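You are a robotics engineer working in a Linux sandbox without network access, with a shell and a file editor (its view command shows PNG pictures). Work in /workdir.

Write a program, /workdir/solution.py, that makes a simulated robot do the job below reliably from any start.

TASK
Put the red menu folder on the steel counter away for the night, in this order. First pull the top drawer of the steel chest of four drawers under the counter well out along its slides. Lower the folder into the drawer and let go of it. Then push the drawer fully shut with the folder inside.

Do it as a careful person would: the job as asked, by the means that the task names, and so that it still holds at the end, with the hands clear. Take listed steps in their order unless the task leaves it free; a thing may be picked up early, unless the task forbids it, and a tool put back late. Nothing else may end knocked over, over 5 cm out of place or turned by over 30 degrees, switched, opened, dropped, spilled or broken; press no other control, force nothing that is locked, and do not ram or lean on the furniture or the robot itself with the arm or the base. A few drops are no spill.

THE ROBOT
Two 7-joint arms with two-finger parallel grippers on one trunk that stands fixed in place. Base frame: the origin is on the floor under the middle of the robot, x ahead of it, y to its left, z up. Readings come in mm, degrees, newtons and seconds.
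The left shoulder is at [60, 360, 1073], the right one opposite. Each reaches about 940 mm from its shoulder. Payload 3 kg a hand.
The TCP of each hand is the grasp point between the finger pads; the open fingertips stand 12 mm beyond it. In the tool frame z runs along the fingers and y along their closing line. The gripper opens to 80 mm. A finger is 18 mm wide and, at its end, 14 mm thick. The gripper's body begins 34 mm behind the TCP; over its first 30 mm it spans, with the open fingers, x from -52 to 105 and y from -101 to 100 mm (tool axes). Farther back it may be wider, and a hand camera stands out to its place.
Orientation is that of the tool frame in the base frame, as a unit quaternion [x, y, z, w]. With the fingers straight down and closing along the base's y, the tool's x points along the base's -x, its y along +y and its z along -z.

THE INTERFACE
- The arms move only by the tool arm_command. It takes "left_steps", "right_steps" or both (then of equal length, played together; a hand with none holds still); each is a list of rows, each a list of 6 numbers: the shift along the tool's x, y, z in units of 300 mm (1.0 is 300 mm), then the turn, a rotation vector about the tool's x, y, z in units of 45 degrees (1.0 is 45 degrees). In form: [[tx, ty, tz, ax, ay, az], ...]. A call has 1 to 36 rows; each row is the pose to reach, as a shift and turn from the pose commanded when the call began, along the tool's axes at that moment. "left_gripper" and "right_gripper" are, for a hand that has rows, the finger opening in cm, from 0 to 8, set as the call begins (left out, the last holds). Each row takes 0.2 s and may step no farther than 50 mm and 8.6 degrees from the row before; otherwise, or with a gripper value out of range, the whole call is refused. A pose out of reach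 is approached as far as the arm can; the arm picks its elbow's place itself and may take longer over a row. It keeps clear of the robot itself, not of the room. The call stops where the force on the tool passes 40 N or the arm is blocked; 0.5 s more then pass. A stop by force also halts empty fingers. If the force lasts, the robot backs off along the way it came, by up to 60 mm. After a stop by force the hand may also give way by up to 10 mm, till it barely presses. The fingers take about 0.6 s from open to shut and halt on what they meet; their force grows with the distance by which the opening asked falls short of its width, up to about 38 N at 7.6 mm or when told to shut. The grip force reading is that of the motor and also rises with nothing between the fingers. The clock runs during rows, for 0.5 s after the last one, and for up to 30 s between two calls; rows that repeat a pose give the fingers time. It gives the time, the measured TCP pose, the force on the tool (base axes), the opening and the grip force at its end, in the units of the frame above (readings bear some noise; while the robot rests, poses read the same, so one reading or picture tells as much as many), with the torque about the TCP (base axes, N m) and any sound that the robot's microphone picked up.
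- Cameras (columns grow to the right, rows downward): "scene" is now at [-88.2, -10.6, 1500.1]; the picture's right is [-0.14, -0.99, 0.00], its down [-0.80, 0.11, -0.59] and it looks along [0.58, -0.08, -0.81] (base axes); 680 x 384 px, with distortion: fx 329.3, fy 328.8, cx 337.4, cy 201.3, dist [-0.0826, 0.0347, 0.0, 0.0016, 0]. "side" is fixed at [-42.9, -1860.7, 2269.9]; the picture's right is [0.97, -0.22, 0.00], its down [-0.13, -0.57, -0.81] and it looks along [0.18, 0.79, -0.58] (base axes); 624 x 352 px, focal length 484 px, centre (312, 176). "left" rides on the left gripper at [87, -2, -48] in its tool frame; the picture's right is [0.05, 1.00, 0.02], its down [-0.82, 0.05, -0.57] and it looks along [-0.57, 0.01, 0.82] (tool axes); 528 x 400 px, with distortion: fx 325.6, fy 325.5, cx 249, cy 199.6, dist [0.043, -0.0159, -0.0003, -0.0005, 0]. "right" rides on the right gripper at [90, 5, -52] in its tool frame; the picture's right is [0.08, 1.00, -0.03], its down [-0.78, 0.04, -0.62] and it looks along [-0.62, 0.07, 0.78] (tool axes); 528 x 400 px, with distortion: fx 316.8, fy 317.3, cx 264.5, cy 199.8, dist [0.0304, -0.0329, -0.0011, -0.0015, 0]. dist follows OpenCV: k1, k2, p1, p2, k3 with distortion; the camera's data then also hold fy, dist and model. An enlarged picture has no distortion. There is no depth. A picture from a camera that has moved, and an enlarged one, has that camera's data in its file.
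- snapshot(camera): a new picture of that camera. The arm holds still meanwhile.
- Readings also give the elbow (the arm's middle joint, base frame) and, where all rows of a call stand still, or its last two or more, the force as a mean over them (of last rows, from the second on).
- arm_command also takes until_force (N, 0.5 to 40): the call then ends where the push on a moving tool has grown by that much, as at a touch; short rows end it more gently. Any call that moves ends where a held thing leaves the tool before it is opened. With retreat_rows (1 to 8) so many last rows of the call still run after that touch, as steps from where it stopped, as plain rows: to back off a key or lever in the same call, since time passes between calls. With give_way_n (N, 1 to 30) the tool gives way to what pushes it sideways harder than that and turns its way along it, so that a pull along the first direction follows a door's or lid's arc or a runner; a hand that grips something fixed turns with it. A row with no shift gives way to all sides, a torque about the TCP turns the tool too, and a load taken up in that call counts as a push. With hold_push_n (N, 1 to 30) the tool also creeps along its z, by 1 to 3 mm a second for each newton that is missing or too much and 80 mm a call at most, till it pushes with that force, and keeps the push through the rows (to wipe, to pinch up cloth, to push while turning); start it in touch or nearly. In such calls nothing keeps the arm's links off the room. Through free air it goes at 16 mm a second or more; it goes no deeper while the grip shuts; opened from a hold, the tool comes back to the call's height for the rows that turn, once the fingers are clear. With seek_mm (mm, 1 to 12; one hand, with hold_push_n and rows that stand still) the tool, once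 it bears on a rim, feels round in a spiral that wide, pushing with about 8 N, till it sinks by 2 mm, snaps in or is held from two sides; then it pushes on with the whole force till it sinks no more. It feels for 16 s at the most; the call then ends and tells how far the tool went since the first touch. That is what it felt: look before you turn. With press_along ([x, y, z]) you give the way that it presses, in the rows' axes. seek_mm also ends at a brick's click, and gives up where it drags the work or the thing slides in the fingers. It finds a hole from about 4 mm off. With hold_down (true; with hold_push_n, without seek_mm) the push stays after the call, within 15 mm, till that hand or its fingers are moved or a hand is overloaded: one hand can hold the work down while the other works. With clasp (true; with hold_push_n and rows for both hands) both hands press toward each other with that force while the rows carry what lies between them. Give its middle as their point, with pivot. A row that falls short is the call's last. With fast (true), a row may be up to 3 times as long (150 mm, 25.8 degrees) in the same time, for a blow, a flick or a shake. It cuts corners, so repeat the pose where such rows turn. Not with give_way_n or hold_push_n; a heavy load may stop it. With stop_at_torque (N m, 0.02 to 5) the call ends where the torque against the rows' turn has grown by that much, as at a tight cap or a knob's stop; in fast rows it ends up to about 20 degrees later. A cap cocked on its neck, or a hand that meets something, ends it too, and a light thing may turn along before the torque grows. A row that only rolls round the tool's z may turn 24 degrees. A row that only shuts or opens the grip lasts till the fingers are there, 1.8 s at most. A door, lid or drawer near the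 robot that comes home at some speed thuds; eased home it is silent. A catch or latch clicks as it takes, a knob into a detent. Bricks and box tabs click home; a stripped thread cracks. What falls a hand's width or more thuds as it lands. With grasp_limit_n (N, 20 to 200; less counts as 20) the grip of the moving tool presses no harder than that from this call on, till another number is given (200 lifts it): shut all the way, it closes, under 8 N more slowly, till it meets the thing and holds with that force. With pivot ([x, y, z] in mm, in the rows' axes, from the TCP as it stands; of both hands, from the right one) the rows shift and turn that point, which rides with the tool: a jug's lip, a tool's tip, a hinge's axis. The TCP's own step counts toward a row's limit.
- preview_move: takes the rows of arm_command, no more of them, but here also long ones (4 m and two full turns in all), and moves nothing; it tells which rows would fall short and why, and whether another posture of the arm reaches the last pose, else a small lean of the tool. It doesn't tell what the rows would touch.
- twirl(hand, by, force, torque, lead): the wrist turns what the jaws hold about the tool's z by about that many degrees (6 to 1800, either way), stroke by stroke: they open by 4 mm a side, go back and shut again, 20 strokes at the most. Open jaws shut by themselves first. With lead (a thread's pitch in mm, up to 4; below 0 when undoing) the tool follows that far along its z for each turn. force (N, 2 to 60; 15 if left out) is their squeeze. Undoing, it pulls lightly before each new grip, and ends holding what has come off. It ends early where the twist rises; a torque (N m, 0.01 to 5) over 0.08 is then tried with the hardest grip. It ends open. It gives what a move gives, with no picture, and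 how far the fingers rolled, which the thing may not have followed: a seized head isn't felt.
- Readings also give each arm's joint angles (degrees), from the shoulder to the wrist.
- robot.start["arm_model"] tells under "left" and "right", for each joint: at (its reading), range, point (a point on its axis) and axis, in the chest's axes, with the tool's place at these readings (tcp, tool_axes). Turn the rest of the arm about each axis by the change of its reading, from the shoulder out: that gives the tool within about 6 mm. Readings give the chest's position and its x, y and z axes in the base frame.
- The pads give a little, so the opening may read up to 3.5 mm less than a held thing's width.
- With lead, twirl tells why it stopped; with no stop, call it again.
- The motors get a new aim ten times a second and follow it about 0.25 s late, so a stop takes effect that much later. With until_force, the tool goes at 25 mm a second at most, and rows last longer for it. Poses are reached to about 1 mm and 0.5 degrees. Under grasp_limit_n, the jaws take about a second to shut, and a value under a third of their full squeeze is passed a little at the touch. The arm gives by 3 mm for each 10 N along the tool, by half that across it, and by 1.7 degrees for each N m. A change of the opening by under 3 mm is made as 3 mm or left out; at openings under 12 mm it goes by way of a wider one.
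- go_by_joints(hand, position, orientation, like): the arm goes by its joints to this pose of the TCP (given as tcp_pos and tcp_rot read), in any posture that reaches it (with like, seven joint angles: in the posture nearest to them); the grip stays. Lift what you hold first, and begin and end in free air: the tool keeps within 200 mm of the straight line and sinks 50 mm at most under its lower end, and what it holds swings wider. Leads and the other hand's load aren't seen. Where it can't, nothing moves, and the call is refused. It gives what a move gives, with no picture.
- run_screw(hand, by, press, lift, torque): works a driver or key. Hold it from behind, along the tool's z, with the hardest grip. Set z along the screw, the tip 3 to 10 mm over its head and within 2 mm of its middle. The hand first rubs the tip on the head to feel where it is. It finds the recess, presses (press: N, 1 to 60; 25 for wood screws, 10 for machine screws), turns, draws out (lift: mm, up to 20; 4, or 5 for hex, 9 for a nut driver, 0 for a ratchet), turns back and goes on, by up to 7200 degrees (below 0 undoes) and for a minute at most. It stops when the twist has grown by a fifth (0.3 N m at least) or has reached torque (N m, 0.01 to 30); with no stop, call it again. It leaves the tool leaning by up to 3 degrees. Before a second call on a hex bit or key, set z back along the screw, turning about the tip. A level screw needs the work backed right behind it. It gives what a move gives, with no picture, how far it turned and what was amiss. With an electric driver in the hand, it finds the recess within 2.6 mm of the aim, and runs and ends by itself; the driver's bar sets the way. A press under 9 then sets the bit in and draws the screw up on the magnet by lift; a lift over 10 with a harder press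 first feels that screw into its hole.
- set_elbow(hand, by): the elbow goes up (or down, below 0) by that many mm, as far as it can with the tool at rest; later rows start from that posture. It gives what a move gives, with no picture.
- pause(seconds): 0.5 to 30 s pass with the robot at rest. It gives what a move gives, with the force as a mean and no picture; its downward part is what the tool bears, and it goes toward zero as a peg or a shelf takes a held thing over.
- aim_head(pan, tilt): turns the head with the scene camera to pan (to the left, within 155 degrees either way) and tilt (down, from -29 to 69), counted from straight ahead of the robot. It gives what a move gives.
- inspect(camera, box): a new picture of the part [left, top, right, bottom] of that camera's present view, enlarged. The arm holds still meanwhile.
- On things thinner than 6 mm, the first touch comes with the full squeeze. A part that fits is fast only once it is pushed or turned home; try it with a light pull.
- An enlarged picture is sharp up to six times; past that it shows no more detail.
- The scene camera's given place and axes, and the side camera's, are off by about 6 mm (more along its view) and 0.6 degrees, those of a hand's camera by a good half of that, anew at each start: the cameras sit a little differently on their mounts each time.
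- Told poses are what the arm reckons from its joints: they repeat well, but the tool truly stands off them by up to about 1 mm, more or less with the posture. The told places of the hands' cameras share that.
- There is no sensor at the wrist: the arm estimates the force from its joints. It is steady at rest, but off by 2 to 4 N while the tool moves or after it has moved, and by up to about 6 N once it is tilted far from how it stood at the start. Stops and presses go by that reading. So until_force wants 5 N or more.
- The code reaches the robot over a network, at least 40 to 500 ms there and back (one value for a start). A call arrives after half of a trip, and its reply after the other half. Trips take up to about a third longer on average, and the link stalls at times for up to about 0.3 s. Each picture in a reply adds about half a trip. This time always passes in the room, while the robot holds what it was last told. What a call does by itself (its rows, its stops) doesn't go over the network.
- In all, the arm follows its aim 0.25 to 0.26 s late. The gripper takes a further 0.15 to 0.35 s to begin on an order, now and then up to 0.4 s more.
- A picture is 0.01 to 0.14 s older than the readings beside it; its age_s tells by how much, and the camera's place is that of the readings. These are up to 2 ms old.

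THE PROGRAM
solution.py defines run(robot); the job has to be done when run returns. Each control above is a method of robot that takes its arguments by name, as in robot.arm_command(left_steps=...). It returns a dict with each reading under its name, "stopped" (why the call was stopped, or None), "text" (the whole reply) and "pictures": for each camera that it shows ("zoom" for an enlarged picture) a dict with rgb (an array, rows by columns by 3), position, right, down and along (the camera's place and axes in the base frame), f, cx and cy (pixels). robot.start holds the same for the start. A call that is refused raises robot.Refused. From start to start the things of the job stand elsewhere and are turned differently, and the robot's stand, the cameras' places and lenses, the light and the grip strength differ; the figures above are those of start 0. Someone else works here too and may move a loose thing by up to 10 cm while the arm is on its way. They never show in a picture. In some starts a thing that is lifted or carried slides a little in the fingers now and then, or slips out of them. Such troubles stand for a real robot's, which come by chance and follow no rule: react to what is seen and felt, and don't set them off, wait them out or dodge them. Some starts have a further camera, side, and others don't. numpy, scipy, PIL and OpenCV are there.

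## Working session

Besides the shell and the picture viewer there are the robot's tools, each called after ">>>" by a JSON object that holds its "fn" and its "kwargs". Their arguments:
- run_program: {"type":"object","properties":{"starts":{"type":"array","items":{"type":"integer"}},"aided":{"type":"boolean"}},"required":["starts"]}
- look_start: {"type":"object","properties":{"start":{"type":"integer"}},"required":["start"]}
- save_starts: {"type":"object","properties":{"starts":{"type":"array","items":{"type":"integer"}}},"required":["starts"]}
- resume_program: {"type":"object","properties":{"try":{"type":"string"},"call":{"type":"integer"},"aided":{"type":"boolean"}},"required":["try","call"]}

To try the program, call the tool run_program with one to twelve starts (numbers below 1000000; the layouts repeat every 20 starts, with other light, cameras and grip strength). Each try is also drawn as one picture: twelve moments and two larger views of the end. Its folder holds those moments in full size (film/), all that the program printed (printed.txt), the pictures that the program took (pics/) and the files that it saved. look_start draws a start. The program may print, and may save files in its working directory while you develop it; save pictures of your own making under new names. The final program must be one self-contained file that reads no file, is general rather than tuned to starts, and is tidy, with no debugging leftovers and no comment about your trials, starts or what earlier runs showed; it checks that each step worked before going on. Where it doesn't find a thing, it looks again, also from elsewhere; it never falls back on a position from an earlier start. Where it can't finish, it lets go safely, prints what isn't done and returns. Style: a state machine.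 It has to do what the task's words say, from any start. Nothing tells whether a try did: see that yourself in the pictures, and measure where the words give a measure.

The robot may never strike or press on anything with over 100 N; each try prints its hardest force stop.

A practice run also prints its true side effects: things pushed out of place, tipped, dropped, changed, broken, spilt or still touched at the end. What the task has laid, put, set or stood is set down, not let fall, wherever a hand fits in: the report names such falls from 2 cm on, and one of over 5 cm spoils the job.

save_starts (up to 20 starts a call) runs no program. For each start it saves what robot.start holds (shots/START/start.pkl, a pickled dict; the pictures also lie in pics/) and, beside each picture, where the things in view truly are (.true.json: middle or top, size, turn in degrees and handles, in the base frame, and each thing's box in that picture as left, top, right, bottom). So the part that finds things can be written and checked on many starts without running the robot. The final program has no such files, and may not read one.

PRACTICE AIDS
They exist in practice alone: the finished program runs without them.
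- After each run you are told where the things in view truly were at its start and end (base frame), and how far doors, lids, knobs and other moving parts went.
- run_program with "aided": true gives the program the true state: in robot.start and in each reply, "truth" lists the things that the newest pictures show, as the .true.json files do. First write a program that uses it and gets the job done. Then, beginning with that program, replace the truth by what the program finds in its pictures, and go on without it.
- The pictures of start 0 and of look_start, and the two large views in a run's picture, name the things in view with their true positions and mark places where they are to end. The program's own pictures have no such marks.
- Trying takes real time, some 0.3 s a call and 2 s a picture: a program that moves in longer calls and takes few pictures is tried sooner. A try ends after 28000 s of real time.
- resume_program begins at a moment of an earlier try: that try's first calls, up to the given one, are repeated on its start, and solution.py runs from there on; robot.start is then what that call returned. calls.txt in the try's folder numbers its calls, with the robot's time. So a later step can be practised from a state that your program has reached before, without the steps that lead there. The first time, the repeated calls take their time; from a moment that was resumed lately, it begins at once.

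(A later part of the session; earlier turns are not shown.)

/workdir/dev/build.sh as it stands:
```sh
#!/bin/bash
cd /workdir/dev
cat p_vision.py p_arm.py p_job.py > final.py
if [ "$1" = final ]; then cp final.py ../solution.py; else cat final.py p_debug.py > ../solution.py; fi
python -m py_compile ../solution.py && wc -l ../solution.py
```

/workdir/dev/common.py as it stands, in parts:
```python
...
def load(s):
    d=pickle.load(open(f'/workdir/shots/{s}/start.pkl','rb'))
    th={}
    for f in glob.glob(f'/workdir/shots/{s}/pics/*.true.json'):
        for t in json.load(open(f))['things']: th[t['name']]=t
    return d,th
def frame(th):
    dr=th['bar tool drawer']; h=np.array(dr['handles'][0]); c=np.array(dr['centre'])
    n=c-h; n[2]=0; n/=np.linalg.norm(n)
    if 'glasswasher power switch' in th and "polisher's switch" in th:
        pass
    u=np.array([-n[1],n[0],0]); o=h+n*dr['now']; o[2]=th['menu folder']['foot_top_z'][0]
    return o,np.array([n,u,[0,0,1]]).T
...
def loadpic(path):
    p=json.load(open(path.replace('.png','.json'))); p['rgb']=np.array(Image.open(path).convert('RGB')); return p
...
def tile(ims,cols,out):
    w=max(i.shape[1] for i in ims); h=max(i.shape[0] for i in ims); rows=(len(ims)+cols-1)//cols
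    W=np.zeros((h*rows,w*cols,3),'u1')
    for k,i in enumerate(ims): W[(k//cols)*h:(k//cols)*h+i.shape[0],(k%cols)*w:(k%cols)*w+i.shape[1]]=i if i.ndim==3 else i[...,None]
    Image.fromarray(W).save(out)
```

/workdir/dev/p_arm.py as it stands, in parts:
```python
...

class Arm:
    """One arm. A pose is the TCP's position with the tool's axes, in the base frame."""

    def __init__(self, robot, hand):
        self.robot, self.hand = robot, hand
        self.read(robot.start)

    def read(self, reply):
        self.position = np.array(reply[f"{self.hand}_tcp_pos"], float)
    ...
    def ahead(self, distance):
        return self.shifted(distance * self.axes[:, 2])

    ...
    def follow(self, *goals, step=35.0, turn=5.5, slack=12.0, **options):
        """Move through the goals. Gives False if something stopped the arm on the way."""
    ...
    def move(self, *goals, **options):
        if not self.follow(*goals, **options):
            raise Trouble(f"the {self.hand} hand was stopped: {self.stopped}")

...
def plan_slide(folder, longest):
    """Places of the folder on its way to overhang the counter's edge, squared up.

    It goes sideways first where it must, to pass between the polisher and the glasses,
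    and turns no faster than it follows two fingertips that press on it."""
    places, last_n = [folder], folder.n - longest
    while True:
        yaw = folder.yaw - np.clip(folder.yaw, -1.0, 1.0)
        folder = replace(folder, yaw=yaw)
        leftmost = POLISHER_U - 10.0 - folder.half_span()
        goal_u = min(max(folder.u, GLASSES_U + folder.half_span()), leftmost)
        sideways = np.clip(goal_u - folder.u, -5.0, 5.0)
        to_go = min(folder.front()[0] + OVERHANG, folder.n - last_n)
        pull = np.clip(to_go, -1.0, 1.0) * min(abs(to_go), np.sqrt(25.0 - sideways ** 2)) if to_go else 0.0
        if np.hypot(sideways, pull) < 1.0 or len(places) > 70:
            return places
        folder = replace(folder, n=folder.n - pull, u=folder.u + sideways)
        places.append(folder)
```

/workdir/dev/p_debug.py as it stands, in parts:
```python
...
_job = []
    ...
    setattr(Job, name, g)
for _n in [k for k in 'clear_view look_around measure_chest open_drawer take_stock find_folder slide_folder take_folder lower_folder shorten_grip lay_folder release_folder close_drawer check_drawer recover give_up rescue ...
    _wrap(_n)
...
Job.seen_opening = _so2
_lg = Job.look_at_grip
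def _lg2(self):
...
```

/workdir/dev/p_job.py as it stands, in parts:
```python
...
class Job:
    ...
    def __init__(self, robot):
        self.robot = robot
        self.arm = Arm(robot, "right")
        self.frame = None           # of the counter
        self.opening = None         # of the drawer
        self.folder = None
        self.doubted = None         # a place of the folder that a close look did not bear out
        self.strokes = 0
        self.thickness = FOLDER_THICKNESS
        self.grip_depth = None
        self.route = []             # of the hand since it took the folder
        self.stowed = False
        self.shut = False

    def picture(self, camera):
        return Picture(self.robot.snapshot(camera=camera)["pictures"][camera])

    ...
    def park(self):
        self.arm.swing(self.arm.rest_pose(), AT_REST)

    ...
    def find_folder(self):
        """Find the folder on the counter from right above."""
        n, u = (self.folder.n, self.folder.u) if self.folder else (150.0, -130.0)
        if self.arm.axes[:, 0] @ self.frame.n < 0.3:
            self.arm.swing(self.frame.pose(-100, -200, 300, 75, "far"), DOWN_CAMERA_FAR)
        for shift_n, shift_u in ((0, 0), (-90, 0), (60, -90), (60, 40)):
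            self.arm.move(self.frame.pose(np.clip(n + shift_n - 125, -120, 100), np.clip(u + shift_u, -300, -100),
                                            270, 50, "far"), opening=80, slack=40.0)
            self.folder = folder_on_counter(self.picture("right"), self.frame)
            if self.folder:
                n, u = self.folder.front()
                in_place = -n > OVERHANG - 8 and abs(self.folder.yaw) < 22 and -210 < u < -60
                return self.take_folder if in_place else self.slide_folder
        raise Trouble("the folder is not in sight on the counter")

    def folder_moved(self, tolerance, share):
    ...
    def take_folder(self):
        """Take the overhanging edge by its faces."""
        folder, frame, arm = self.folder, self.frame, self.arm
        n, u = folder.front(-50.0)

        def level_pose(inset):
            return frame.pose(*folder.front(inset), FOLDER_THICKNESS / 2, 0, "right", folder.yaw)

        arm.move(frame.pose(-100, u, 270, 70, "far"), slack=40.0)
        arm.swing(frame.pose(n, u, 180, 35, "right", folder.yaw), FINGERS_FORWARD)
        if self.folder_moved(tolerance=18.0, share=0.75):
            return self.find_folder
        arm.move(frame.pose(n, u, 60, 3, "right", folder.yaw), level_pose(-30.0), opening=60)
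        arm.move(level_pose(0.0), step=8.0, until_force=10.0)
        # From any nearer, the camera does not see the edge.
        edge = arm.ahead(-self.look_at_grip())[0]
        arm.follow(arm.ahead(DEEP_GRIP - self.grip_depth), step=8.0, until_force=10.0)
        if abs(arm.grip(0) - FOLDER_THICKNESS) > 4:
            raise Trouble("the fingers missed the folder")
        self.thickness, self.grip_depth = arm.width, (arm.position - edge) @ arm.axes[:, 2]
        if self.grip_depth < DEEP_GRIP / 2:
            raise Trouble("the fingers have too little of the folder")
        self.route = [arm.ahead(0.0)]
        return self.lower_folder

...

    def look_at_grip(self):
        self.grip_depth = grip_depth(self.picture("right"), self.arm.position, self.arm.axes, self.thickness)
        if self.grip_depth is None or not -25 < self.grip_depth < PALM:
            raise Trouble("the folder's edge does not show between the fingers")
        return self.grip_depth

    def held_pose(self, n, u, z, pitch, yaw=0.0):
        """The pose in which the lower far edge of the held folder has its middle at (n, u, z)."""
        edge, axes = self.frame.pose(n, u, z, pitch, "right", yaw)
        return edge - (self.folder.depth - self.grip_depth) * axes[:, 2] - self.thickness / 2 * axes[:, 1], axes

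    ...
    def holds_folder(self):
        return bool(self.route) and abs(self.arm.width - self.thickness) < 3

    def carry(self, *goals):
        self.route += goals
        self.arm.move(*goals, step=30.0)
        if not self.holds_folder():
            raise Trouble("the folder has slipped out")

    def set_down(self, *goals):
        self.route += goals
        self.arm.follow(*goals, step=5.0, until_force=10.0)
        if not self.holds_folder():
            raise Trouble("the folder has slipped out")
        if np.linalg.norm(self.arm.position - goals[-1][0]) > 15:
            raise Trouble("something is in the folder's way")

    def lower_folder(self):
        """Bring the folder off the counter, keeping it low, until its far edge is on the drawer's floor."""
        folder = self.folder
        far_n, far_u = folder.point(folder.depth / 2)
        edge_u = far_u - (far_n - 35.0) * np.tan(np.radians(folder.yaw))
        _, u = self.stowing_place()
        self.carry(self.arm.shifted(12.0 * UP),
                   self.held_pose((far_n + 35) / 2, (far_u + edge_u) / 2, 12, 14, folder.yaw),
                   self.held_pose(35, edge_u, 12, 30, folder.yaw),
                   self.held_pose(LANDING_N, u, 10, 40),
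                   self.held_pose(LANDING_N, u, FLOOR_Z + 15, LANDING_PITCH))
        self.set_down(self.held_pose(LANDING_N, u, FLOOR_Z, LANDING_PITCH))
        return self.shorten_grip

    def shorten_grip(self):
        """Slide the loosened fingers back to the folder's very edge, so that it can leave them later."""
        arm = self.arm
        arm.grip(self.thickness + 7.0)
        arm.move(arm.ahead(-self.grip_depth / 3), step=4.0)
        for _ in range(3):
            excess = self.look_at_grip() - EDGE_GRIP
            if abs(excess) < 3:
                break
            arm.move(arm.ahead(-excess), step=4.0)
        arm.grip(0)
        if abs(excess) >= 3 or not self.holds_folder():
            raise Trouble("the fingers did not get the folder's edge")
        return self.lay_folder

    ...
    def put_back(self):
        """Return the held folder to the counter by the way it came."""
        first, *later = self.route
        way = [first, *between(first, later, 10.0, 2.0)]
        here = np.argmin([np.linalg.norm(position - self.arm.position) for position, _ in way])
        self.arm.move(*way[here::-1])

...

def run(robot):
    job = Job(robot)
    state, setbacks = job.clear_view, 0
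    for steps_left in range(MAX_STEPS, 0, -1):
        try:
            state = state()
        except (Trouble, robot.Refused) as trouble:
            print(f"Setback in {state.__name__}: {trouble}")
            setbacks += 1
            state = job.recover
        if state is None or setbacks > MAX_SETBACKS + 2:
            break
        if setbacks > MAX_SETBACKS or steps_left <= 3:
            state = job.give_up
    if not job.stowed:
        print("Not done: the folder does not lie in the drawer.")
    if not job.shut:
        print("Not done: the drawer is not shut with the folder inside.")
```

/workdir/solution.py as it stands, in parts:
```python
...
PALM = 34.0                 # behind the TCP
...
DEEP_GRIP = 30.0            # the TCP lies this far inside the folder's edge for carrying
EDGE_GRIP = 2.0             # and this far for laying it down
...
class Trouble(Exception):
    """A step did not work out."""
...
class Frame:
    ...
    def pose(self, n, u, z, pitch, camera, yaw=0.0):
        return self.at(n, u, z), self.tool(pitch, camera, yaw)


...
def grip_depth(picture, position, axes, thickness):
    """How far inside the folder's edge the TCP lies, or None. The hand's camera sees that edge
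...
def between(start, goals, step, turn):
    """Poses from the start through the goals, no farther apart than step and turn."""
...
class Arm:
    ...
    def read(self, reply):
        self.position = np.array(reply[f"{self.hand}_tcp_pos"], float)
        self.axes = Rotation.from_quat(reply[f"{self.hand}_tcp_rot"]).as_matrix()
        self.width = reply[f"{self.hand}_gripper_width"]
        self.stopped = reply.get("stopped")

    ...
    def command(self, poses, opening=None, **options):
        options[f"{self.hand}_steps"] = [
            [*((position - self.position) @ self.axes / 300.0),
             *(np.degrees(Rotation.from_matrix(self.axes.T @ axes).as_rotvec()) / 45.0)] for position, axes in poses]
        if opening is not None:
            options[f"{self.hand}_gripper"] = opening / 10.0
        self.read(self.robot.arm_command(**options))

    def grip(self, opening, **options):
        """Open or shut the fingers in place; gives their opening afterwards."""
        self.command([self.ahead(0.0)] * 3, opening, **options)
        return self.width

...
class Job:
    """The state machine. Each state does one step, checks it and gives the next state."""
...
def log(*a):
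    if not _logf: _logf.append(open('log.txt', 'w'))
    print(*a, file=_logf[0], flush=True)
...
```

View /workdir/runs/044_start109/film.png

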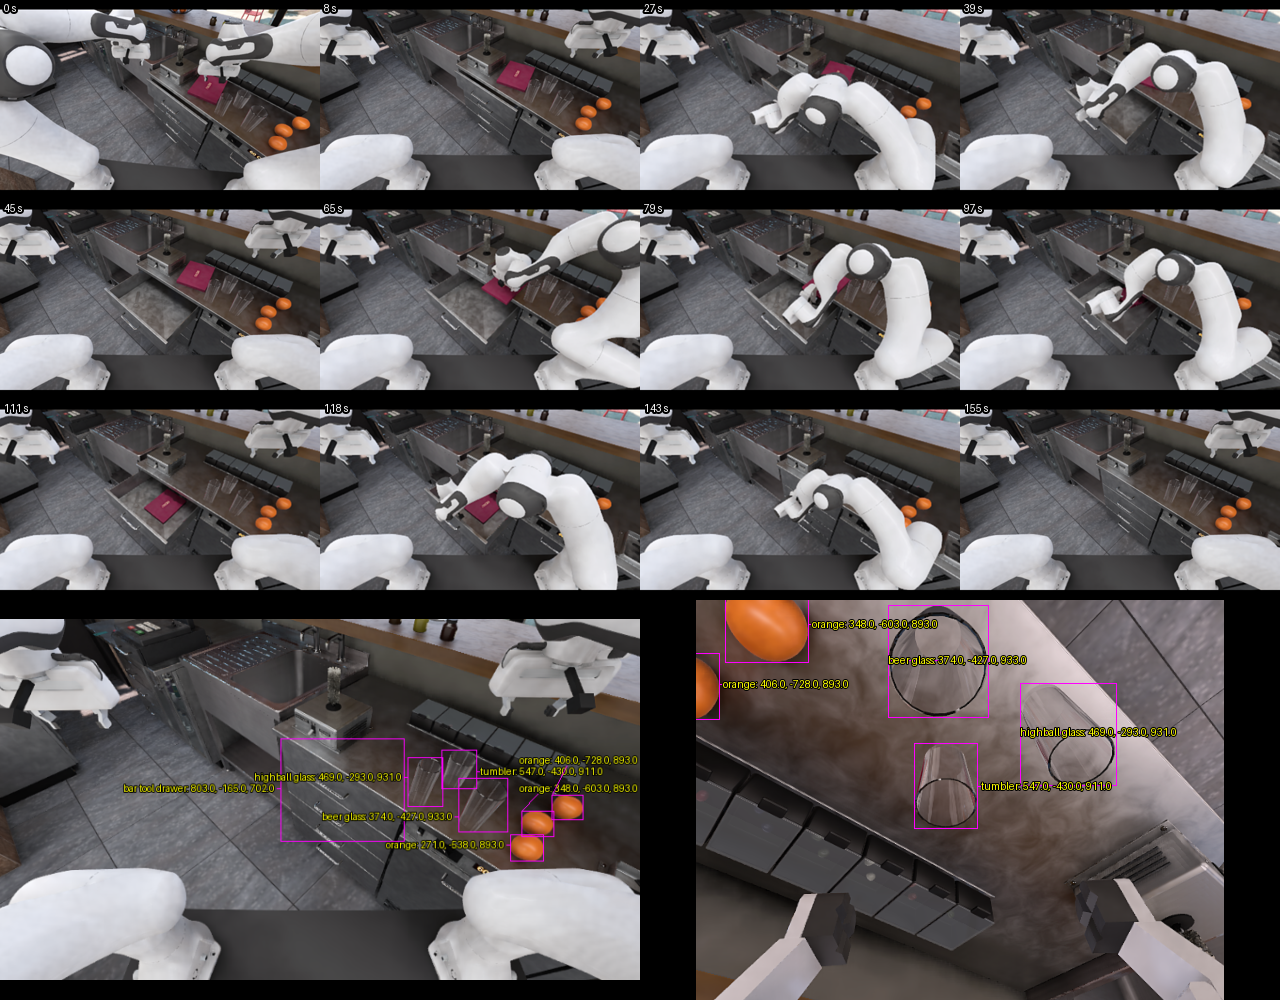

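```bash
cd /workdir/runs; for d in 037_start43 038_start11; do grep -A13 -m1 "STATE slide_folder" $d/log.txt | sed 's/q \[[^]]*\]//; s/size.*//' | cut -c1-170; done; cd ../dev; ./build.sh; cat > hook_slip.py <<'E'

_carry = Job.carry
_done = []
def _carry2(self, *goals):
    if _done: return _carry(self, *goals)
    _done.append(1); arm = self.arm
    poses = between((arm.position, arm.axes), goals, 30., 5.5)
    k = ROWS[int(round(self.robot.true.origin[1]))]
    log('slip at row', k, 'of', len(poses))
    self.route += goals
    arm.command(poses[:k]); arm.command(poses[k:k + 3], opening=arm.width + 25); arm.grip(0)
    raise Trouble('test slip')
Job.carry = _carry2
_ts = Job.take_stock
def _ts2(self):
    nxt = _ts(self)
    if _done and STOP:
        log('next', nxt.__name__); self.stowed = self.shut = True; return None
    return nxt
Job.take_stock = _ts2
E
python - <<'E'
import common
rows={0:4,2:7,4:9,5:11,6:12,9:13,3:12,13:14}
d={}
for s,k in rows.items():
    o,A=common.frame(common.load(s)[1]); print(s,o.round(1))
    for e in (-1,0,1): d.setdefault(int(round(o[1]))+e,k)
    d[int(round(o[1]))]=k
open('/workdir/solution.py','a').write(f'\nROWS={d}\nSTOP=True\n'+open('hook_slip.py').read())
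E
```

```text
STATE slide_folder
   28 t60 R  6 [ 227.7 -169.7  111.7] pitch 60 F [-0.4 -0.5 -1. ] w 80.0 g 0.1     
   29 snapshot {'camera': 'right'}  folder [ 241.9 -164.7   10.4] yaw 12 tilt 0 
   30 t62 R  2 [ 226.1 -169.9   47. ] pitch 60 F [-0.6  0.4  0. ] w 80.0 g 0.0     
   31 t64 R 14 [ 226.3 -169.4   36.9] pitch 60 F [-0.5  0.2  0.1] w 80.0 g 0.0  {'until_force': 6.0} row 11 (right hand): the force on the tool changed by as much as was 
   32 t66 R  3 [ 226.6 -169.2   36.9] pitch 60 F [-2.8 -0.3  8.2] w 80.0 g 0.0  {'hold_push_n': 10.0}   
   33 t74 R 36 [  56.6 -139.4   36.6] pitch 60 F [ 1.1 -0.4 10.3] w 80.0 g 0.1  {'hold_push_n': 10.0}   
   34 t76 R  7 [  22.1 -139.6   36.8] pitch 60 F [4.  0.4 9.4] w 80.0 g 0.1  {'hold_push_n': 10.0}   
   35 t77 R  3 [  20.2 -141.6  130.1] pitch 60 F [-1.5  0.5  0.7] w 80.0 g 0.0     
STATE find_folder
   36 t79 R  6 [ -88.6 -134.4  270.2] pitch 50 F [-1.2  0.6 -0.9] w 80.0 g 0.2  {'right_gripper': 8.0}   
   37 snapshot {'camera': 'right'}  folder [  46.  -143.9   10.4] yaw 0 tilt 0 
  => folder [  44.  -145.1] yaw 0.9 
STATE slide_folder
STATE slide_folder
   28 t61 R  6 [ 102.2 -162.8  112.4] pitch 75 F [-0.8  0.3 -0.1] w 79.9 g 0.0     
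   29 snapshot {'camera': 'right'}  folder [ 139.3 -153.5   11.4] yaw -5 tilt 0 
   30 t63 R  2 [ 100.5 -163.    48.1] pitch 75 F [-0.2  0.2 -0.7] w 79.9 g 0.1     
   31 t65 R 14 [ 100.3 -162.9   35.8] pitch 75 F [-0.3 -0.  -0.4] w 79.9 g 0.0  {'until_force': 6.0} row 9 (right hand): the force on the tool passed its limit at 40 N (t
   32 t67 R  3 [ 100.7 -162.7   35.8] pitch 75 F [-3.5 -1.6 10. ] w 79.9 g 0.1  {'hold_push_n': 10.0}   
   33 t70 R 14 [  38.2 -166.7   35.5] pitch 75 F [4.5 0.5 8.4] w 79.9 g 0.1  {'hold_push_n': 10.0}   
   34 t72 R  3 [  36.5 -167.7  128.6] pitch 75 F [ 0.5 -0.2 -1.4] w 79.9 g 0.0     
STATE find_folder
   35 t73 R  5 [ -48.2 -156.9  271.1] pitch 50 F [-0.1 -1.  -1.3] w 79.9 g 0.0  {'right_gripper': 8.0}   
   36 snapshot {'camera': 'right'}  folder [ 137.7 -202.5   11.4] yaw -0 tilt 0 
  => folder [ 142.5 -202.7] yaw -0.7 
STATE slide_folder
   37 t76 R  7 [ 100.5 -177.9  113.4] pitch 75 F [-1.9 -0.3  1.3] w 79.9 g 0.1     
972 ../solution.py
0 [628.8  69.1 860. ]
2 [661. -51. 863.]
4 [655.1  -6.5 850. ]
5 [ 686.1 -117.1  856. ]
6 [ 660.7 -115.4  870. ]
9 [637.8 -10.8 858. ]
3 [661.7   5.7 860. ]
13 [665.1  18.5 863. ]
```

>>> {"fn": "run_program", "kwargs": {"starts": [0,2,4,5,6,9,3,13], "aided": true}}

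```text
start 0: the program ran to its end; ended at 102 s after 53 calls; force stops 0; side effects: none; picture: runs/045_start0/film.png
truly, at the start (base frame, mm): bar tool drawer middle [827.0, 85.0, 704.0], slid to 26.9 (shut 0.0, open 484.0); menu folder middle [761.0, -19.0, 871.0], turned 5.0 degrees; highball glass middle [736.0, -253.0, 933.0], turned -79.0 degrees; polisher's switch middle [667.0, 203.0, 903.0], turned to -0.0 degrees (shut 0.0, open 50.0); tumbler middle [820.0, -296.0, 913.0], turned 130.0 degrees; beer glass middle [762.0, -413.0, 935.0], turned 77.0 degrees; polishing brush middle [792.0, 213.0, 1034.0], turned to 0.0 degrees (shut 0.0, open 360.0); glasswasher power switch middle [698.0, -304.0, 767.0], turned to 50.0 degrees (shut 0.0, open 50.0); glasswasher programme dial middle [711.0, -404.0, 760.0], turned to -0.0 degrees (shut 0.0, open 90.0); orange middle [805.0, -548.0, 895.0], turned 104.0 degrees
truly, at the end (base frame, mm): bar tool drawer middle [452.0, 55.0, 704.0], slid to 402.8 (shut 0.0, open 484.0); menu folder middle [726.0, -28.0, 871.0], turned 4.0 degrees; bar tool drawer top [565.0, 64.0, 658.0], turned -85.0 degrees
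truly, parts that move: bar tool drawer slides from 0 (shut) to 484 (open) mm: 26.9 at the start, 26.3 to 402.8 on the way, 402.8 at the end; polisher's switch turns from 0 (shut) to 50 (open) degrees: -0 at the start, -0 to -0 on the way, -0 at the end; polishing brush turns from 0 (shut) to 360 (open) degrees: 0 at the start, 0 to 0 on the way, 0 at the end; glasswasher power switch turns from 0 (shut) to 50 (open) degrees: 50 at the start, 50 to 50 on the way, 50 at the end; glasswasher programme dial turns from 0 (shut) to 90 (open) degrees: -0 at the start, -0 to -0 on the way, -0 at the end; coaster drawer slides from 0 (shut) to 484 (open) mm: 0 at the start, 0 to 0 on the way, 0 at the end; lid of the olive well turns from 0 (shut) to 95 (open) degrees: -0 at the start, -0 to -0 on the way, -0 at the end; lid of the cherry well turns from 0 (shut) to 95 (open) degrees: -0 at the start, -0 to -0 on the way, -0 at the end
Setback in lower_folder: test slip

start 2: the program ran to its end; ended at 107 s after 53 calls; force stops 0; side effects: none; picture: runs/045_start2/film.png
truly, at the start (base frame, mm): bar tool drawer middle [886.0, -46.0, 708.0], slid to 0.0 (shut 0.0, open 484.0); menu folder middle [859.0, -192.0, 874.0], turned -18.0 degrees; polisher's switch middle [707.0, 80.0, 906.0], turned to -0.0 degrees (shut 0.0, open 50.0); polishing brush middle [832.0, 83.0, 1037.0], turned to 0.0 degrees (shut 0.0, open 360.0); beer glass middle [746.0, -599.0, 939.0], turned 152.0 degrees; glasswasher power switch middle [708.0, -428.0, 771.0], turned to 50.0 degrees (shut 0.0, open 50.0); highball glass middle [842.0, -451.0, 936.0], turned -147.0 degrees; glasswasher programme dial middle [715.0, -528.0, 764.0], turned to -0.0 degrees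 (shut 0.0, open 90.0)
truly, at the end (base frame, mm): bar tool drawer middle [486.0, -55.0, 708.0], slid to 400.2 (shut 0.0, open 484.0); menu folder middle [838.0, -267.0, 874.0], turned -5.0 degrees; bar tool drawer top [600.0, -52.0, 661.0], turned -89.0 degrees
truly, parts that move: bar tool drawer slides from 0 (shut) to 484 (open) mm: 0 at the start, 0 to 400.5 on the way, 400.2 at the end; polisher's switch turns from 0 (shut) to 50 (open) degrees: -0 at the start, -0 to -0 on the way, -0 at the end; polishing brush turns from 0 (shut) to 360 (open) degrees: 0 at the start, 0 to 0 on the way, 0 at the end; glasswasher power switch turns from 0 (shut) to 50 (open) degrees: 50 at the start, 50 to 50 on the way, 50 at the end; glasswasher programme dial turns from 0 (shut) to 90 (open) degrees: -0 at the start, -0 to -0 on the way, -0 at the end; coaster drawer slides from 0 (shut) to 484 (open) mm: 0 at the start, 0 to 0 on the way, 0 at the end; cloth drawer slides from 0 (shut) to 484 (open) mm: 0 at the start, 0 to 0 on the way, 0 at the end; lid of the olive well turns from 0 (shut) to 95 (open) degrees: -0 at the start, -0 to -0 on the way, -0 at the end
Setback in lower_folder: test slip

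start 4: the program ran to its end; ended at 108 s after 50 calls; force stops 0; side effects: menu folder was dropped, not set down; menu folder was let fall 17 cm into its place; picture: runs/045_start4/film.png
truly, at the start (base frame, mm): bar tool drawer middle [803.0, 2.0, 694.0], slid to 77.2 (shut 0.0, open 484.0); menu folder middle [791.0, -109.0, 861.0], turned 3.0 degrees; polisher's switch middle [696.0, 126.0, 893.0], turned to -0.0 degrees (shut 0.0, open 50.0); polishing brush middle [821.0, 133.0, 1024.0], turned to 0.0 degrees (shut 0.0, open 360.0); highball glass middle [777.0, -321.0, 923.0], turned -105.0 degrees; beer glass middle [743.0, -493.0, 926.0], turned 84.0 degrees; glasswasher power switch middle [715.0, -382.0, 758.0], turned to 50.0 degrees (shut 0.0, open 50.0); glasswasher programme dial middle [726.0, -481.0, 750.0], turned to -0.0 degrees (shut 0.0, open 90.0); tumbler middle [867.0, -466.0, 903.0], turned -174.0 degrees
truly, at the end (base frame, mm): bar tool drawer middle [482.0, -17.0, 694.0], slid to 398.4 (shut 0.0, open 484.0); menu folder middle [482.0, 65.0, 660.0], turned -6.0 degrees; bar tool drawer top [596.0, -10.0, 648.0], turned -87.0 degrees
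truly, parts that move: bar tool drawer slides from 0 (shut) to 484 (open) mm: 77.2 at the start, 75.9 to 398.4 on the way, 398.4 at the end; polisher's switch turns from 0 (shut) to 50 (open) degrees: -0 at the start, -0 to -0 on the way, -0 at the end; polishing brush turns from 0 (shut) to 360 (open) degrees: 0 at the start, 0 to 0 on the way, 0 at the end; glasswasher power switch turns from 0 (shut) to 50 (open) degrees: 50 at the start, 50 to 50 on the way, 50 at the end; glasswasher programme dial turns from 0 (shut) to 90 (open) degrees: -0 at the start, -0 to -0 on the way, -0 at the end; coaster drawer slides from 0 (shut) to 484 (open) mm: 0 at the start, 0 to 0 on the way, 0 at the end; lid of the olive well turns from 0 (shut) to 95 (open) degrees: -0 at the start, -0 to -0 on the way, -0 at the end; lid of the cherry well turns from 0 (shut) to 95 (open) degrees: -0 at the start, -0 to -0 on the way, -0 at the end
Setback in lower_folder: test slip

start 5: the program ran to its end; ended at 90 s after 50 calls; force stops 0; side effects: menu folder was dropped, not set down; menu folder was let fall 26 cm into its place; picture: runs/045_start5/film.png
truly, at the start (base frame, mm): bar tool drawer middle [857.0, -130.0, 700.0], slid to 54.3 (shut 0.0, open 484.0); menu folder middle [821.0, -223.0, 866.0], turned -4.0 degrees; polisher's switch middle [745.0, 9.0, 899.0], turned to -0.0 degrees (shut 0.0, open 50.0); highball glass middle [752.0, -516.0, 928.0], turned -148.0 degrees
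truly, at the end (base frame, mm): bar tool drawer middle [511.0, -104.0, 700.0], slid to 401.4 (shut 0.0, open 484.0); menu folder middle [498.0, -130.0, 664.0], turned 4.0 degrees; bar tool drawer top [624.0, -112.0, 653.0], turned -94.0 degrees
truly, parts that move: bar tool drawer slides from 0 (shut) to 484 (open) mm: 54.3 at the start, 53.9 to 401.4 on the way, 401.4 at the end; polisher's switch turns from 0 (shut) to 50 (open) degrees: -0 at the start, -0 to -0 on the way, -0 at the end; polishing brush turns from 0 (shut) to 360 (open) degrees: 0 at the start, 0 to 0 on the way, 0 at the end; glasswasher power switch turns from 0 (shut) to 50 (open) degrees: 50 at the start, 50 to 50 on the way, 50 at the end; glasswasher programme dial turns from 0 (shut) to 90 (open) degrees: -0 at the start, -0 to -0 on the way, -0 at the end; coaster drawer slides from 0 (shut) to 484 (open) mm: 0 at the start, 0 to 0 on the way, 0 at the end; lid of the olive well turns from 0 (shut) to 95 (open) degrees: -0 at the start, -0 to -0 on the way, -0 at the end; lid of the cherry well turns from 0 (shut) to 95 (open) degrees: -0 at the start, -0 to -0 on the way, -0 at the end
Setback in lower_folder: test slip

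start 6: the program ran to its end; ended at 107 s after 50 calls; force stops 0; side effects: menu folder was dropped, not set down; menu folder was let fall 21 cm into its place; picture: runs/045_start6/film.png
truly, at the start (base frame, mm): bar tool drawer middle [856.0, -131.0, 714.0], slid to 29.8 (shut 0.0, open 484.0); menu folder middle [848.0, -262.0, 880.0], turned 177.0 degrees; polisher's switch middle [720.0, 11.0, 913.0], turned to -0.0 degrees (shut 0.0, open 50.0); polishing brush middle [845.0, 0.0, 1044.0], turned to 0.0 degrees (shut 0.0, open 360.0); highball glass middle [769.0, -511.0, 942.0], turned -172.0 degrees; beer glass middle [798.0, -612.0, 945.0], turned 129.0 degrees; glasswasher power switch middle [668.0, -495.0, 777.0], turned to 50.0 degrees (shut 0.0, open 50.0)
truly, at the end (base frame, mm): bar tool drawer middle [491.0, -101.0, 714.0], slid to 396.2 (shut 0.0, open 484.0); menu folder middle [518.0, -60.0, 678.0], turned -166.0 degrees; bar tool drawer top [604.0, -110.0, 667.0], turned -95.0 degrees
truly, parts that move: bar tool drawer slides from 0 (shut) to 484 (open) mm: 29.8 at the start, 29.5 to 399.3 on the way, 396.2 at the end; polisher's switch turns from 0 (shut) to 50 (open) degrees: -0 at the start, -0 to -0 on the way, -0 at the end; polishing brush turns from 0 (shut) to 360 (open) degrees: 0 at the start, 0 to 0 on the way, 0 at the end; glasswasher power switch turns from 0 (shut) to 50 (open) degrees: 50 at the start, 50 to 50 on the way, 50 at the end; glasswasher programme dial turns from 0 (shut) to 90 (open) degrees: -0 at the start, -0 to -0 on the way, -0 at the end; coaster drawer slides from 0 (shut) to 484 (open) mm: 0 at the start, 0 to 0 on the way, 0 at the end; lid of the olive well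 turns from 0 (shut) to 95 (open) degrees: -0 at the start, -0 to -0 on the way, -0 at the end; lid of the cherry well turns from 0 (shut) to 95 (open) degrees: -0 at the start, -0 to -0 on the way, -0 at the end
Setback in lower_folder: test slip

start 9: the program ran to its end; ended at 114 s after 50 calls; force stops 1, the hardest at 40 N; side effects: menu folder was dropped, not set down; menu folder was let fall 23 cm into its place; picture: runs/045_start9/film.png
truly, at the start (base frame, mm): bar tool drawer middle [758.0, -123.0, 702.0], slid to 61.3 (shut 0.0, open 484.0); menu folder middle [701.0, -254.0, 869.0], turned 152.0 degrees; highball glass middle [469.0, -293.0, 931.0], turned -130.0 degrees; beer glass middle [374.0, -427.0, 933.0], turned 65.0 degrees; tumbler middle [547.0, -430.0, 911.0], turned 95.0 degrees; polisher's switch middle [763.0, 51.0, 901.0], turned to -0.0 degrees (shut 0.0, open 50.0); glasswasher power switch middle [408.0, -313.0, 765.0], turned to 50.0 degrees (shut 0.0, open 50.0); polishing brush middle [854.0, -35.0, 1032.0], turned to 0.0 degrees (shut 0.0, open 360.0); glasswasher programme dial middle [344.0, -390.0, 758.0], turned to -0.0 degrees (shut 0.0, open 90.0); orange middle [271.0, -538.0, 893.0], turned 93.0 degrees
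truly, at the end (base frame, mm): bar tool drawer middle [546.0, 75.0, 702.0], slid to 352.0 (shut 0.0, open 484.0); menu folder middle [498.0, -13.0, 666.0], turned 109.0 degrees; bar tool drawer top [629.0, -2.0, 655.0], turned -133.0 degrees; beer glass middle [374.0, -427.0, 933.0], turned 65.0 degrees; highball glass middle [469.0, -293.0, 931.0], turned -130.0 degrees; tumbler middle [547.0, -430.0, 911.0], turned 95.0 degrees; orange middle [271.0, -538.0, 893.0], turned 93.0 degrees; orange middle [348.0, -603.0, 893.0], turned 91.0 degrees; orange middle [406.0, -728.0, 893.0], turned -10.0 degrees
truly, parts that move: bar tool drawer slides from 0 (shut) to 484 (open) mm: 61.3 at the start, 61 to 354.9 on the way, 352 at the end; polisher's switch turns from 0 (shut) to 50 (open) degrees: -0 at the start, -0 to -0 on the way, -0 at the end; glasswasher power switch turns from 0 (shut) to 50 (open) degrees: 50 at the start, 50 to 50 on the way, 50 at the end; polishing brush turns from 0 (shut) to 360 (open) degrees: 0 at the start, 0 to 0 on the way, 0 at the end; glasswasher programme dial turns from 0 (shut) to 90 (open) degrees: -0 at the start, -0 to -0 on the way, -0 at the end; coaster drawer slides from 0 (shut) to 484 (open) mm: 0 at the start, 0 to 0 on the way, 0 at the end; lid of the olive well turns from 0 (shut) to 95 (open) degrees: -0 at the start, -0 to -0 on the way, -0 at the end; lid of the cherry well turns from 0 (shut) to 95 (open) degrees: -0 at the start, -0 to -0 on the way, -0 at the end
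Setback in lower_folder: test slip

start 3: the program ran to its end; ended at 100 s after 51 calls; force stops 0; side effects: menu folder was dropped, not set down; menu folder was let fall 9 cm into its place; picture: runs/045_start3/film.png
truly, at the start (base frame, mm): bar tool drawer middle [854.0, 28.0, 704.0], slid to 31.9 (shut 0.0, open 484.0); menu folder middle [921.0, -130.0, 870.0], turned 109.0 degrees; polisher's switch middle [695.0, 140.0, 903.0], turned to -0.0 degrees (shut 0.0, open 50.0); highball glass middle [768.0, -338.0, 932.0], turned -65.0 degrees; polishing brush middle [820.0, 155.0, 1034.0], turned to 0.0 degrees (shut 0.0, open 360.0); beer glass middle [843.0, -505.0, 935.0], turned 106.0 degrees; glasswasher power switch middle [743.0, -365.0, 767.0], turned to 50.0 degrees (shut 0.0, open 50.0)
truly, at the end (base frame, mm): bar tool drawer middle [491.0, -14.0, 704.0], slid to 397.2 (shut 0.0, open 484.0); menu folder middle [558.0, -91.0, 668.0], turned 99.0 degrees; bar tool drawer top [604.0, -1.0, 657.0], turned -84.0 degrees
truly, parts that move: bar tool drawer slides from 0 (shut) to 484 (open) mm: 31.9 at the start, 31.3 to 401.8 on the way, 397.2 at the end; polisher's switch turns from 0 (shut) to 50 (open) degrees: -0 at the start, -0 to -0 on the way, -0 at the end; polishing brush turns from 0 (shut) to 360 (open) degrees: 0 at the start, 0 to 0 on the way, 0 at the end; glasswasher power switch turns from 0 (shut) to 50 (open) degrees: 50 at the start, 50 to 50 on the way, 50 at the end; glasswasher programme dial turns from 0 (shut) to 90 (open) degrees: -0 at the start, -0 to -0 on the way, -0 at the end; coaster drawer slides from 0 (shut) to 484 (open) mm: 0 at the start, 0 to 0 on the way, 0 at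 the end; lid of the olive well turns from 0 (shut) to 95 (open) degrees: -0 at the start, -0 to -0 on the way, -0 at the end; lid of the cherry well turns from 0 (shut) to 95 (open) degrees: -0 at the start, -0 to -0 on the way, -0 at the end
solution.py:925: RuntimeWarning: invalid value encountered in arcsin
  log('  %3d t%.0f %s %2d' % (s.k, r['time'], h[0].upper(), len(kw[h + '_steps'])), fr.local(r[h + '_tcp_pos']), 'pitch %.0f' % np.degrees(np.arcsin(-A[2, 2])),
Setback in lower_folder: test slip

start 13: the program ran to its end; ended at 103 s after 50 calls; force stops 1, the hardest at 40 N; side effects: menu folder was dropped, not set down; menu folder was let fall 20 cm into its place; picture: runs/045_start13/film.png
truly, at the start (base frame, mm): bar tool drawer middle [859.0, 28.0, 707.0], slid to 31.1 (shut 0.0, open 484.0); menu folder middle [875.0, -70.0, 874.0], turned 3.0 degrees; highball glass middle [773.0, -331.0, 936.0], turned -95.0 degrees; polisher's switch middle [707.0, 150.0, 906.0], turned to -0.0 degrees (shut 0.0, open 50.0); polishing brush middle [832.0, 157.0, 1037.0], turned to 0.0 degrees (shut 0.0, open 360.0); beer glass middle [824.0, -456.0, 938.0], turned 156.0 degrees; glasswasher power switch middle [722.0, -357.0, 770.0], turned to 50.0 degrees (shut 0.0, open 50.0); glasswasher programme dial middle [732.0, -457.0, 763.0], turned to -0.0 degrees (shut 0.0, open 90.0); orange middle [845.0, -619.0, 898.0], turned -130.0 degrees
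truly, at the end (base frame, mm): bar tool drawer middle [490.0, 10.0, 707.0], slid to 401.1 (shut 0.0, open 484.0); menu folder middle [529.0, -41.0, 671.0], turned 0.0 degrees; bar tool drawer top [603.0, 15.0, 660.0], turned -87.0 degrees
truly, parts that move: bar tool drawer slides from 0 (shut) to 484 (open) mm: 31.1 at the start, 30.6 to 408 on the way, 401.1 at the end; polisher's switch turns from 0 (shut) to 50 (open) degrees: -0 at the start, -0 to -0 on the way, -0 at the end; polishing brush turns from 0 (shut) to 360 (open) degrees: 0 at the start, 0 to 0 on the way, 0 at the end; glasswasher power switch turns from 0 (shut) to 50 (open) degrees: 50 at the start, 50 to 50 on the way, 50 at the end; glasswasher programme dial turns from 0 (shut) to 90 (open) degrees: -0 at the start, -0 to -0 on the way, -0 at the end; coaster drawer slides from 0 (shut) to 484 (open) mm: 0 at the start, 0 to 0 on the way, 0 at the end; lid of the olive well turns from 0 (shut) to 95 (open) degrees: -0 at the start, -0 to -0 on the way, -0 at the end; lid of the cherry well turns from 0 (shut) to 95 (open) degrees: -0 at the start, -0 to -0 on the way, -0 at the end
Setback in lower_folder: test slip
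```

```bash
cd /workdir/runs; for s in 0 2 4 5 6 9 3 13; do echo $s $(grep -h "slip at\|^next" 045_start$s/log.txt) $(grep "snapshot" 045_start$s/log.txt | tail -1 | cut -c35-150); done; cd ../dev; python - <<'E'
from common import *
tile([loadpic(sorted(glob.glob(f'/workdir/runs/045_start{s}/pics/*scene.png'))[-1])['rgb'][80:320,170:510] for s in (0,2,4,5,6,9,3,13)],4,'/tmp/t.png')
E
```

```text
0 slip at row 4 of 18 next find_folder folder [ 89.1 -104.6 11.4] yaw -1 tilt 0 size [299.0, 200.0, 20.0] drawer 402.8
2 slip at row 7 of 19 next find_folder folder [ 172.2 -219.9 10.4] yaw -6 tilt 0 size [289.0, 206.0, 21.0] drawer 400.2
4 slip at row 9 of 18 next close_drawer folder [-168.7 81.4 -190.6] yaw -9 tilt 1 size [289.0, 210.0, 21.0] drawer 398.4
5 slip at row 11 of 17 next close_drawer folder [-186.6 -27. -191.6] yaw 8 tilt 0 size [281.0, 194.0, 21.0] drawer 401.4
6 slip at row 12 of 18 next close_drawer folder [-146.7 43.8 -191.6] yaw 19 tilt 0 size [283.0, 197.0, 21.0] drawer 396.2
9 slip at row 13 of 18 next close_drawer folder [-100.7 -97. -191.6] yaw -28 tilt 0 size [279.0, 206.0, 22.0] drawer 352.0
3 slip at row 12 of 16 next close_drawer folder [-114.1 -84.1 -191.6] yaw 2 tilt 0 size [284.0, 203.0, 21.0] drawer 397.2
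13 slip at row 14 of 18 next close_drawer folder [-138.8 -52.8 -191.6] yaw -3 tilt 0 size [281.0, 201.0, 21.0] drawer 401.1
```

View /tmp/t.png

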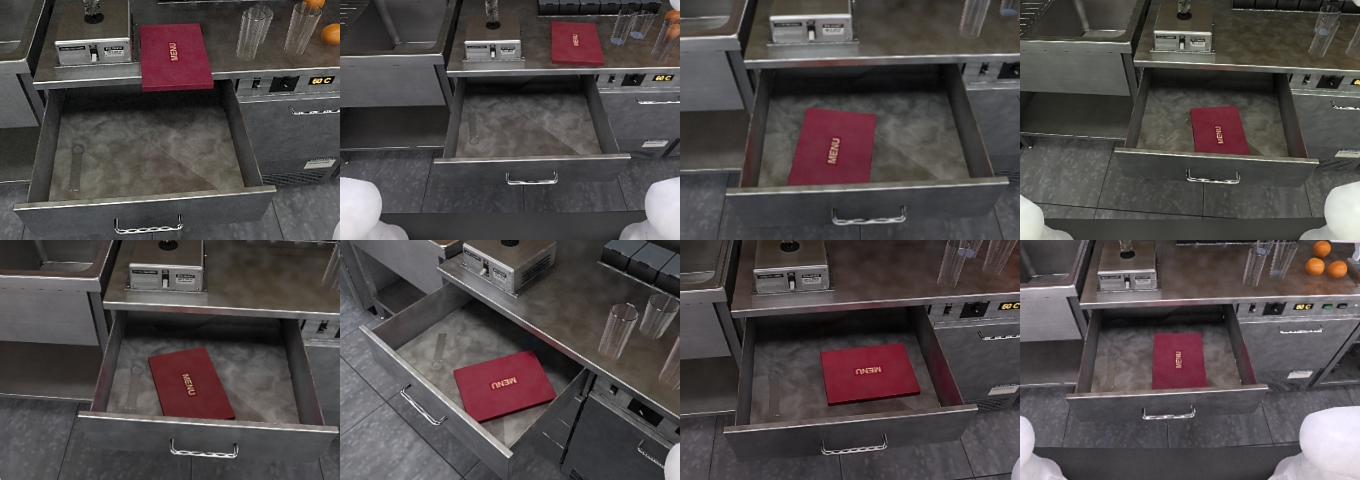

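```bash
cd /workdir/dev && python - <<'E'
j=open('p_job.py').read()
def sub(a,b):
    global j
    assert j.count(a)==1,(a,j.count(a)); j=j.replace(a,b)
sub('''        self.route = []             # of the hand since it took the folder
        self.stowed = False
''','''        self.route = []             # of the folder's held edge since it was taken
        self.lowered = False
        self.stowed = False
''')
sub('''            self.arm.move(self.frame.pose(np.clip(n + shift_n - 125, -120, 100), np.clip(u + shift_u, -300, -100),
                                            270, 50, "far"), opening=80, slack=40.0)
''','''            view_n, view_u = np.clip(n + shift_n - 125, -120, 100), np.clip(u + shift_u, -300, -100)
            self.arm.move(self.frame.pose(view_n, view_u, 270, 50, "far"), opening=80, slack=40.0)
''')
sub('''        raise Trouble("the folder is not in sight on the counter")
''','''        return self.search_drawer

    def search_drawer(self):
        """Look into the drawer from above for a folder that is not on the counter."""
        for n, pitch in ((-130, 55), (-130, 75)):
            self.arm.move(self.frame.pose(n, -80, 270, pitch, "far"), slack=60.0)
            if lies_in_drawer(self.picture("right"), self.frame, self.opening):
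                self.stowed = True
                self.park()
                return self.close_drawer
        raise Trouble("the folder lies flat neither on the counter nor in the drawer")
''')
sub('''        # From any nearer, the camera does not see the edge.
        edge = arm.ahead(-self.look_at_grip())[0]
        arm.follow(arm.ahead(DEEP_GRIP - self.grip_depth), step=8.0, until_force=10.0)
''','''        # From any nearer, the camera does not see the edge.
        depth = self.seen_grip_depth()
        if depth is None:
            raise Trouble("the folder's edge does not show between the fingers")
        edge, _ = arm.ahead(-depth)
        arm.follow(arm.ahead(DEEP_GRIP - depth), step=8.0, until_force=10.0)
''')
sub('''        self.route = [arm.ahead(0.0)]
''','''        self.route = [(edge, arm.axes)]
''')
a=j.index('    def look_at_grip(self):'); b=j.index('    def held_pose(')
j=j[:a]+'''    def seen_grip_depth(self):
        depth = grip_depth(self.picture("right"), self.arm.position, self.arm.axes, self.thickness)
        return depth if depth is not None and -25 < depth < PALM else None

'''+j[b:]
a=j.index('    def carry(self'); b=j.index('    def lower_folder(')
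j=j[:a]+'''    def carry(self, *goals):
        self.route += along_fingers(goals, -self.grip_depth)
        arrived = self.arm.follow(*goals, step=30.0)
        self.check_load(arrived)

    def set_down(self, *goals):
        self.route += along_fingers(goals, -self.grip_depth)
        for goal in goals:
            self.arm.follow(goal, step=5.0, until_force=10.0)
        self.check_load(np.linalg.norm(self.arm.position - goals[-1][0]) < 16)

    def check_load(self, arrived):
        if not self.holds_folder():
            raise Trouble("the folder has slipped out")
        if not arrived:
            raise Trouble("something is in the folder's way")

'''+j[b:]
a=j.index('        arm.grip(self.thickness + 7.0)'); b=j.index('        return self.lay_folder')
j=j[:a]+'''        arm.grip(self.thickness + 7.0)
        for aim in (DEEP_GRIP - 10.0, EDGE_GRIP, EDGE_GRIP):
            arm.move(arm.ahead(aim - self.grip_depth), step=4.0)
            seen = self.seen_grip_depth()
            self.grip_depth = aim if seen is None else seen
            if abs(self.grip_depth - EDGE_GRIP) < 3:
                break
        arm.grip(0)
        if not self.holds_folder():
            raise Trouble("the fingers did not get the folder's edge")
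'''+j[b:]
sub('''        self.route = []
        arm.grip(80)
''','''        self.route, self.lowered = [], True
        arm.grip(80)
''')
sub('''        first, *later = self.route
''','''        first, *later = along_fingers(self.route, self.grip_depth)
''')
sub('''    if not job.shut:
''','''    elif not job.lowered:
        print("Not done as asked: the folder slipped into the drawer before it was laid down.")
    if not job.shut:
''')
open('p_job.py','w').write(j)
m=open('p_arm.py').read()
m=m.replace('''class Arm:''','''def along_fingers(poses, distance):
    """The poses, each moved by that distance along its tool's z."""
    return [(position + distance * axes[:, 2], axes) for position, axes in poses]


class Arm:''')
m=m.replace('''np.sqrt(25.0 - sideways ** 2)) if to_go else 0.0''','''np.sqrt(25.0 - sideways ** 2))''')
open('p_arm.py','w').write(m)
d=open('p_debug.py').read()
a=d.index('_lg = Job.look_at_grip'); b=d.index('def run(robot):')
d=d[:a]+'''_lg = Job.seen_grip_depth
def _lg2(self):
    s = _lg(self); log('  => grip depth', s); return s
Job.seen_grip_depth = _lg2
'''+d[b:]
d=d.replace("give_up rescue_folder","give_up search_drawer").replace("np.arcsin(-A[2, 2])","np.arcsin(np.clip(-A[2, 2], -1, 1))")
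open('p_debug.py','w').write(d)
E
./build.sh; cat > hook_rec.py <<'E'

# test hooks by layout: put back (deep), put back (edge), blind head camera, slip over the counter
def _kind(self): return {69: 'deep', -51: 'slip', -11: 'blind', 6: 'edge', -117: 'blindfall', 18: 'edge', 19: 'edge'}[int(round(self.robot.true.origin[1]))]
_done = []
def _hook(name, kind):
    f = getattr(Job, name)
    def g(self):
        if _kind(self) == kind and not _done:
            _done.append(1); raise Trouble('test')
        return f(self)
    g.__name__ = name; setattr(Job, name, g)
_hook('shorten_grip', 'deep'); _hook('release_folder', 'edge')
_lid = lies_in_drawer
def lies_in_drawer(p, fr, o):
    r = _lid(p, fr, o); log('  => in drawer', r, p.rgb.shape)
    return r and not ('blind' in _kind(_job[0]) and p.rgb.shape[1] > 600)
_carry = Job.carry
def _carry2(self, *goals):
    if _done or _kind(self) not in ('slip', 'blindfall'): return _carry(self, *goals)
    _done.append(1); arm = self.arm
    poses = between((arm.position, arm.axes), goals, 30., 5.5); k = 7 if _kind(self) == 'slip' else 11
    arm.command(poses[:k]); arm.command(poses[k:k + 3], opening=arm.width + 25); arm.grip(0)
    raise Trouble('test slip')
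Job.carry = _carry2
E
cat hook_rec.py >> ../solution.py
```

```text
993 ../solution.py
```

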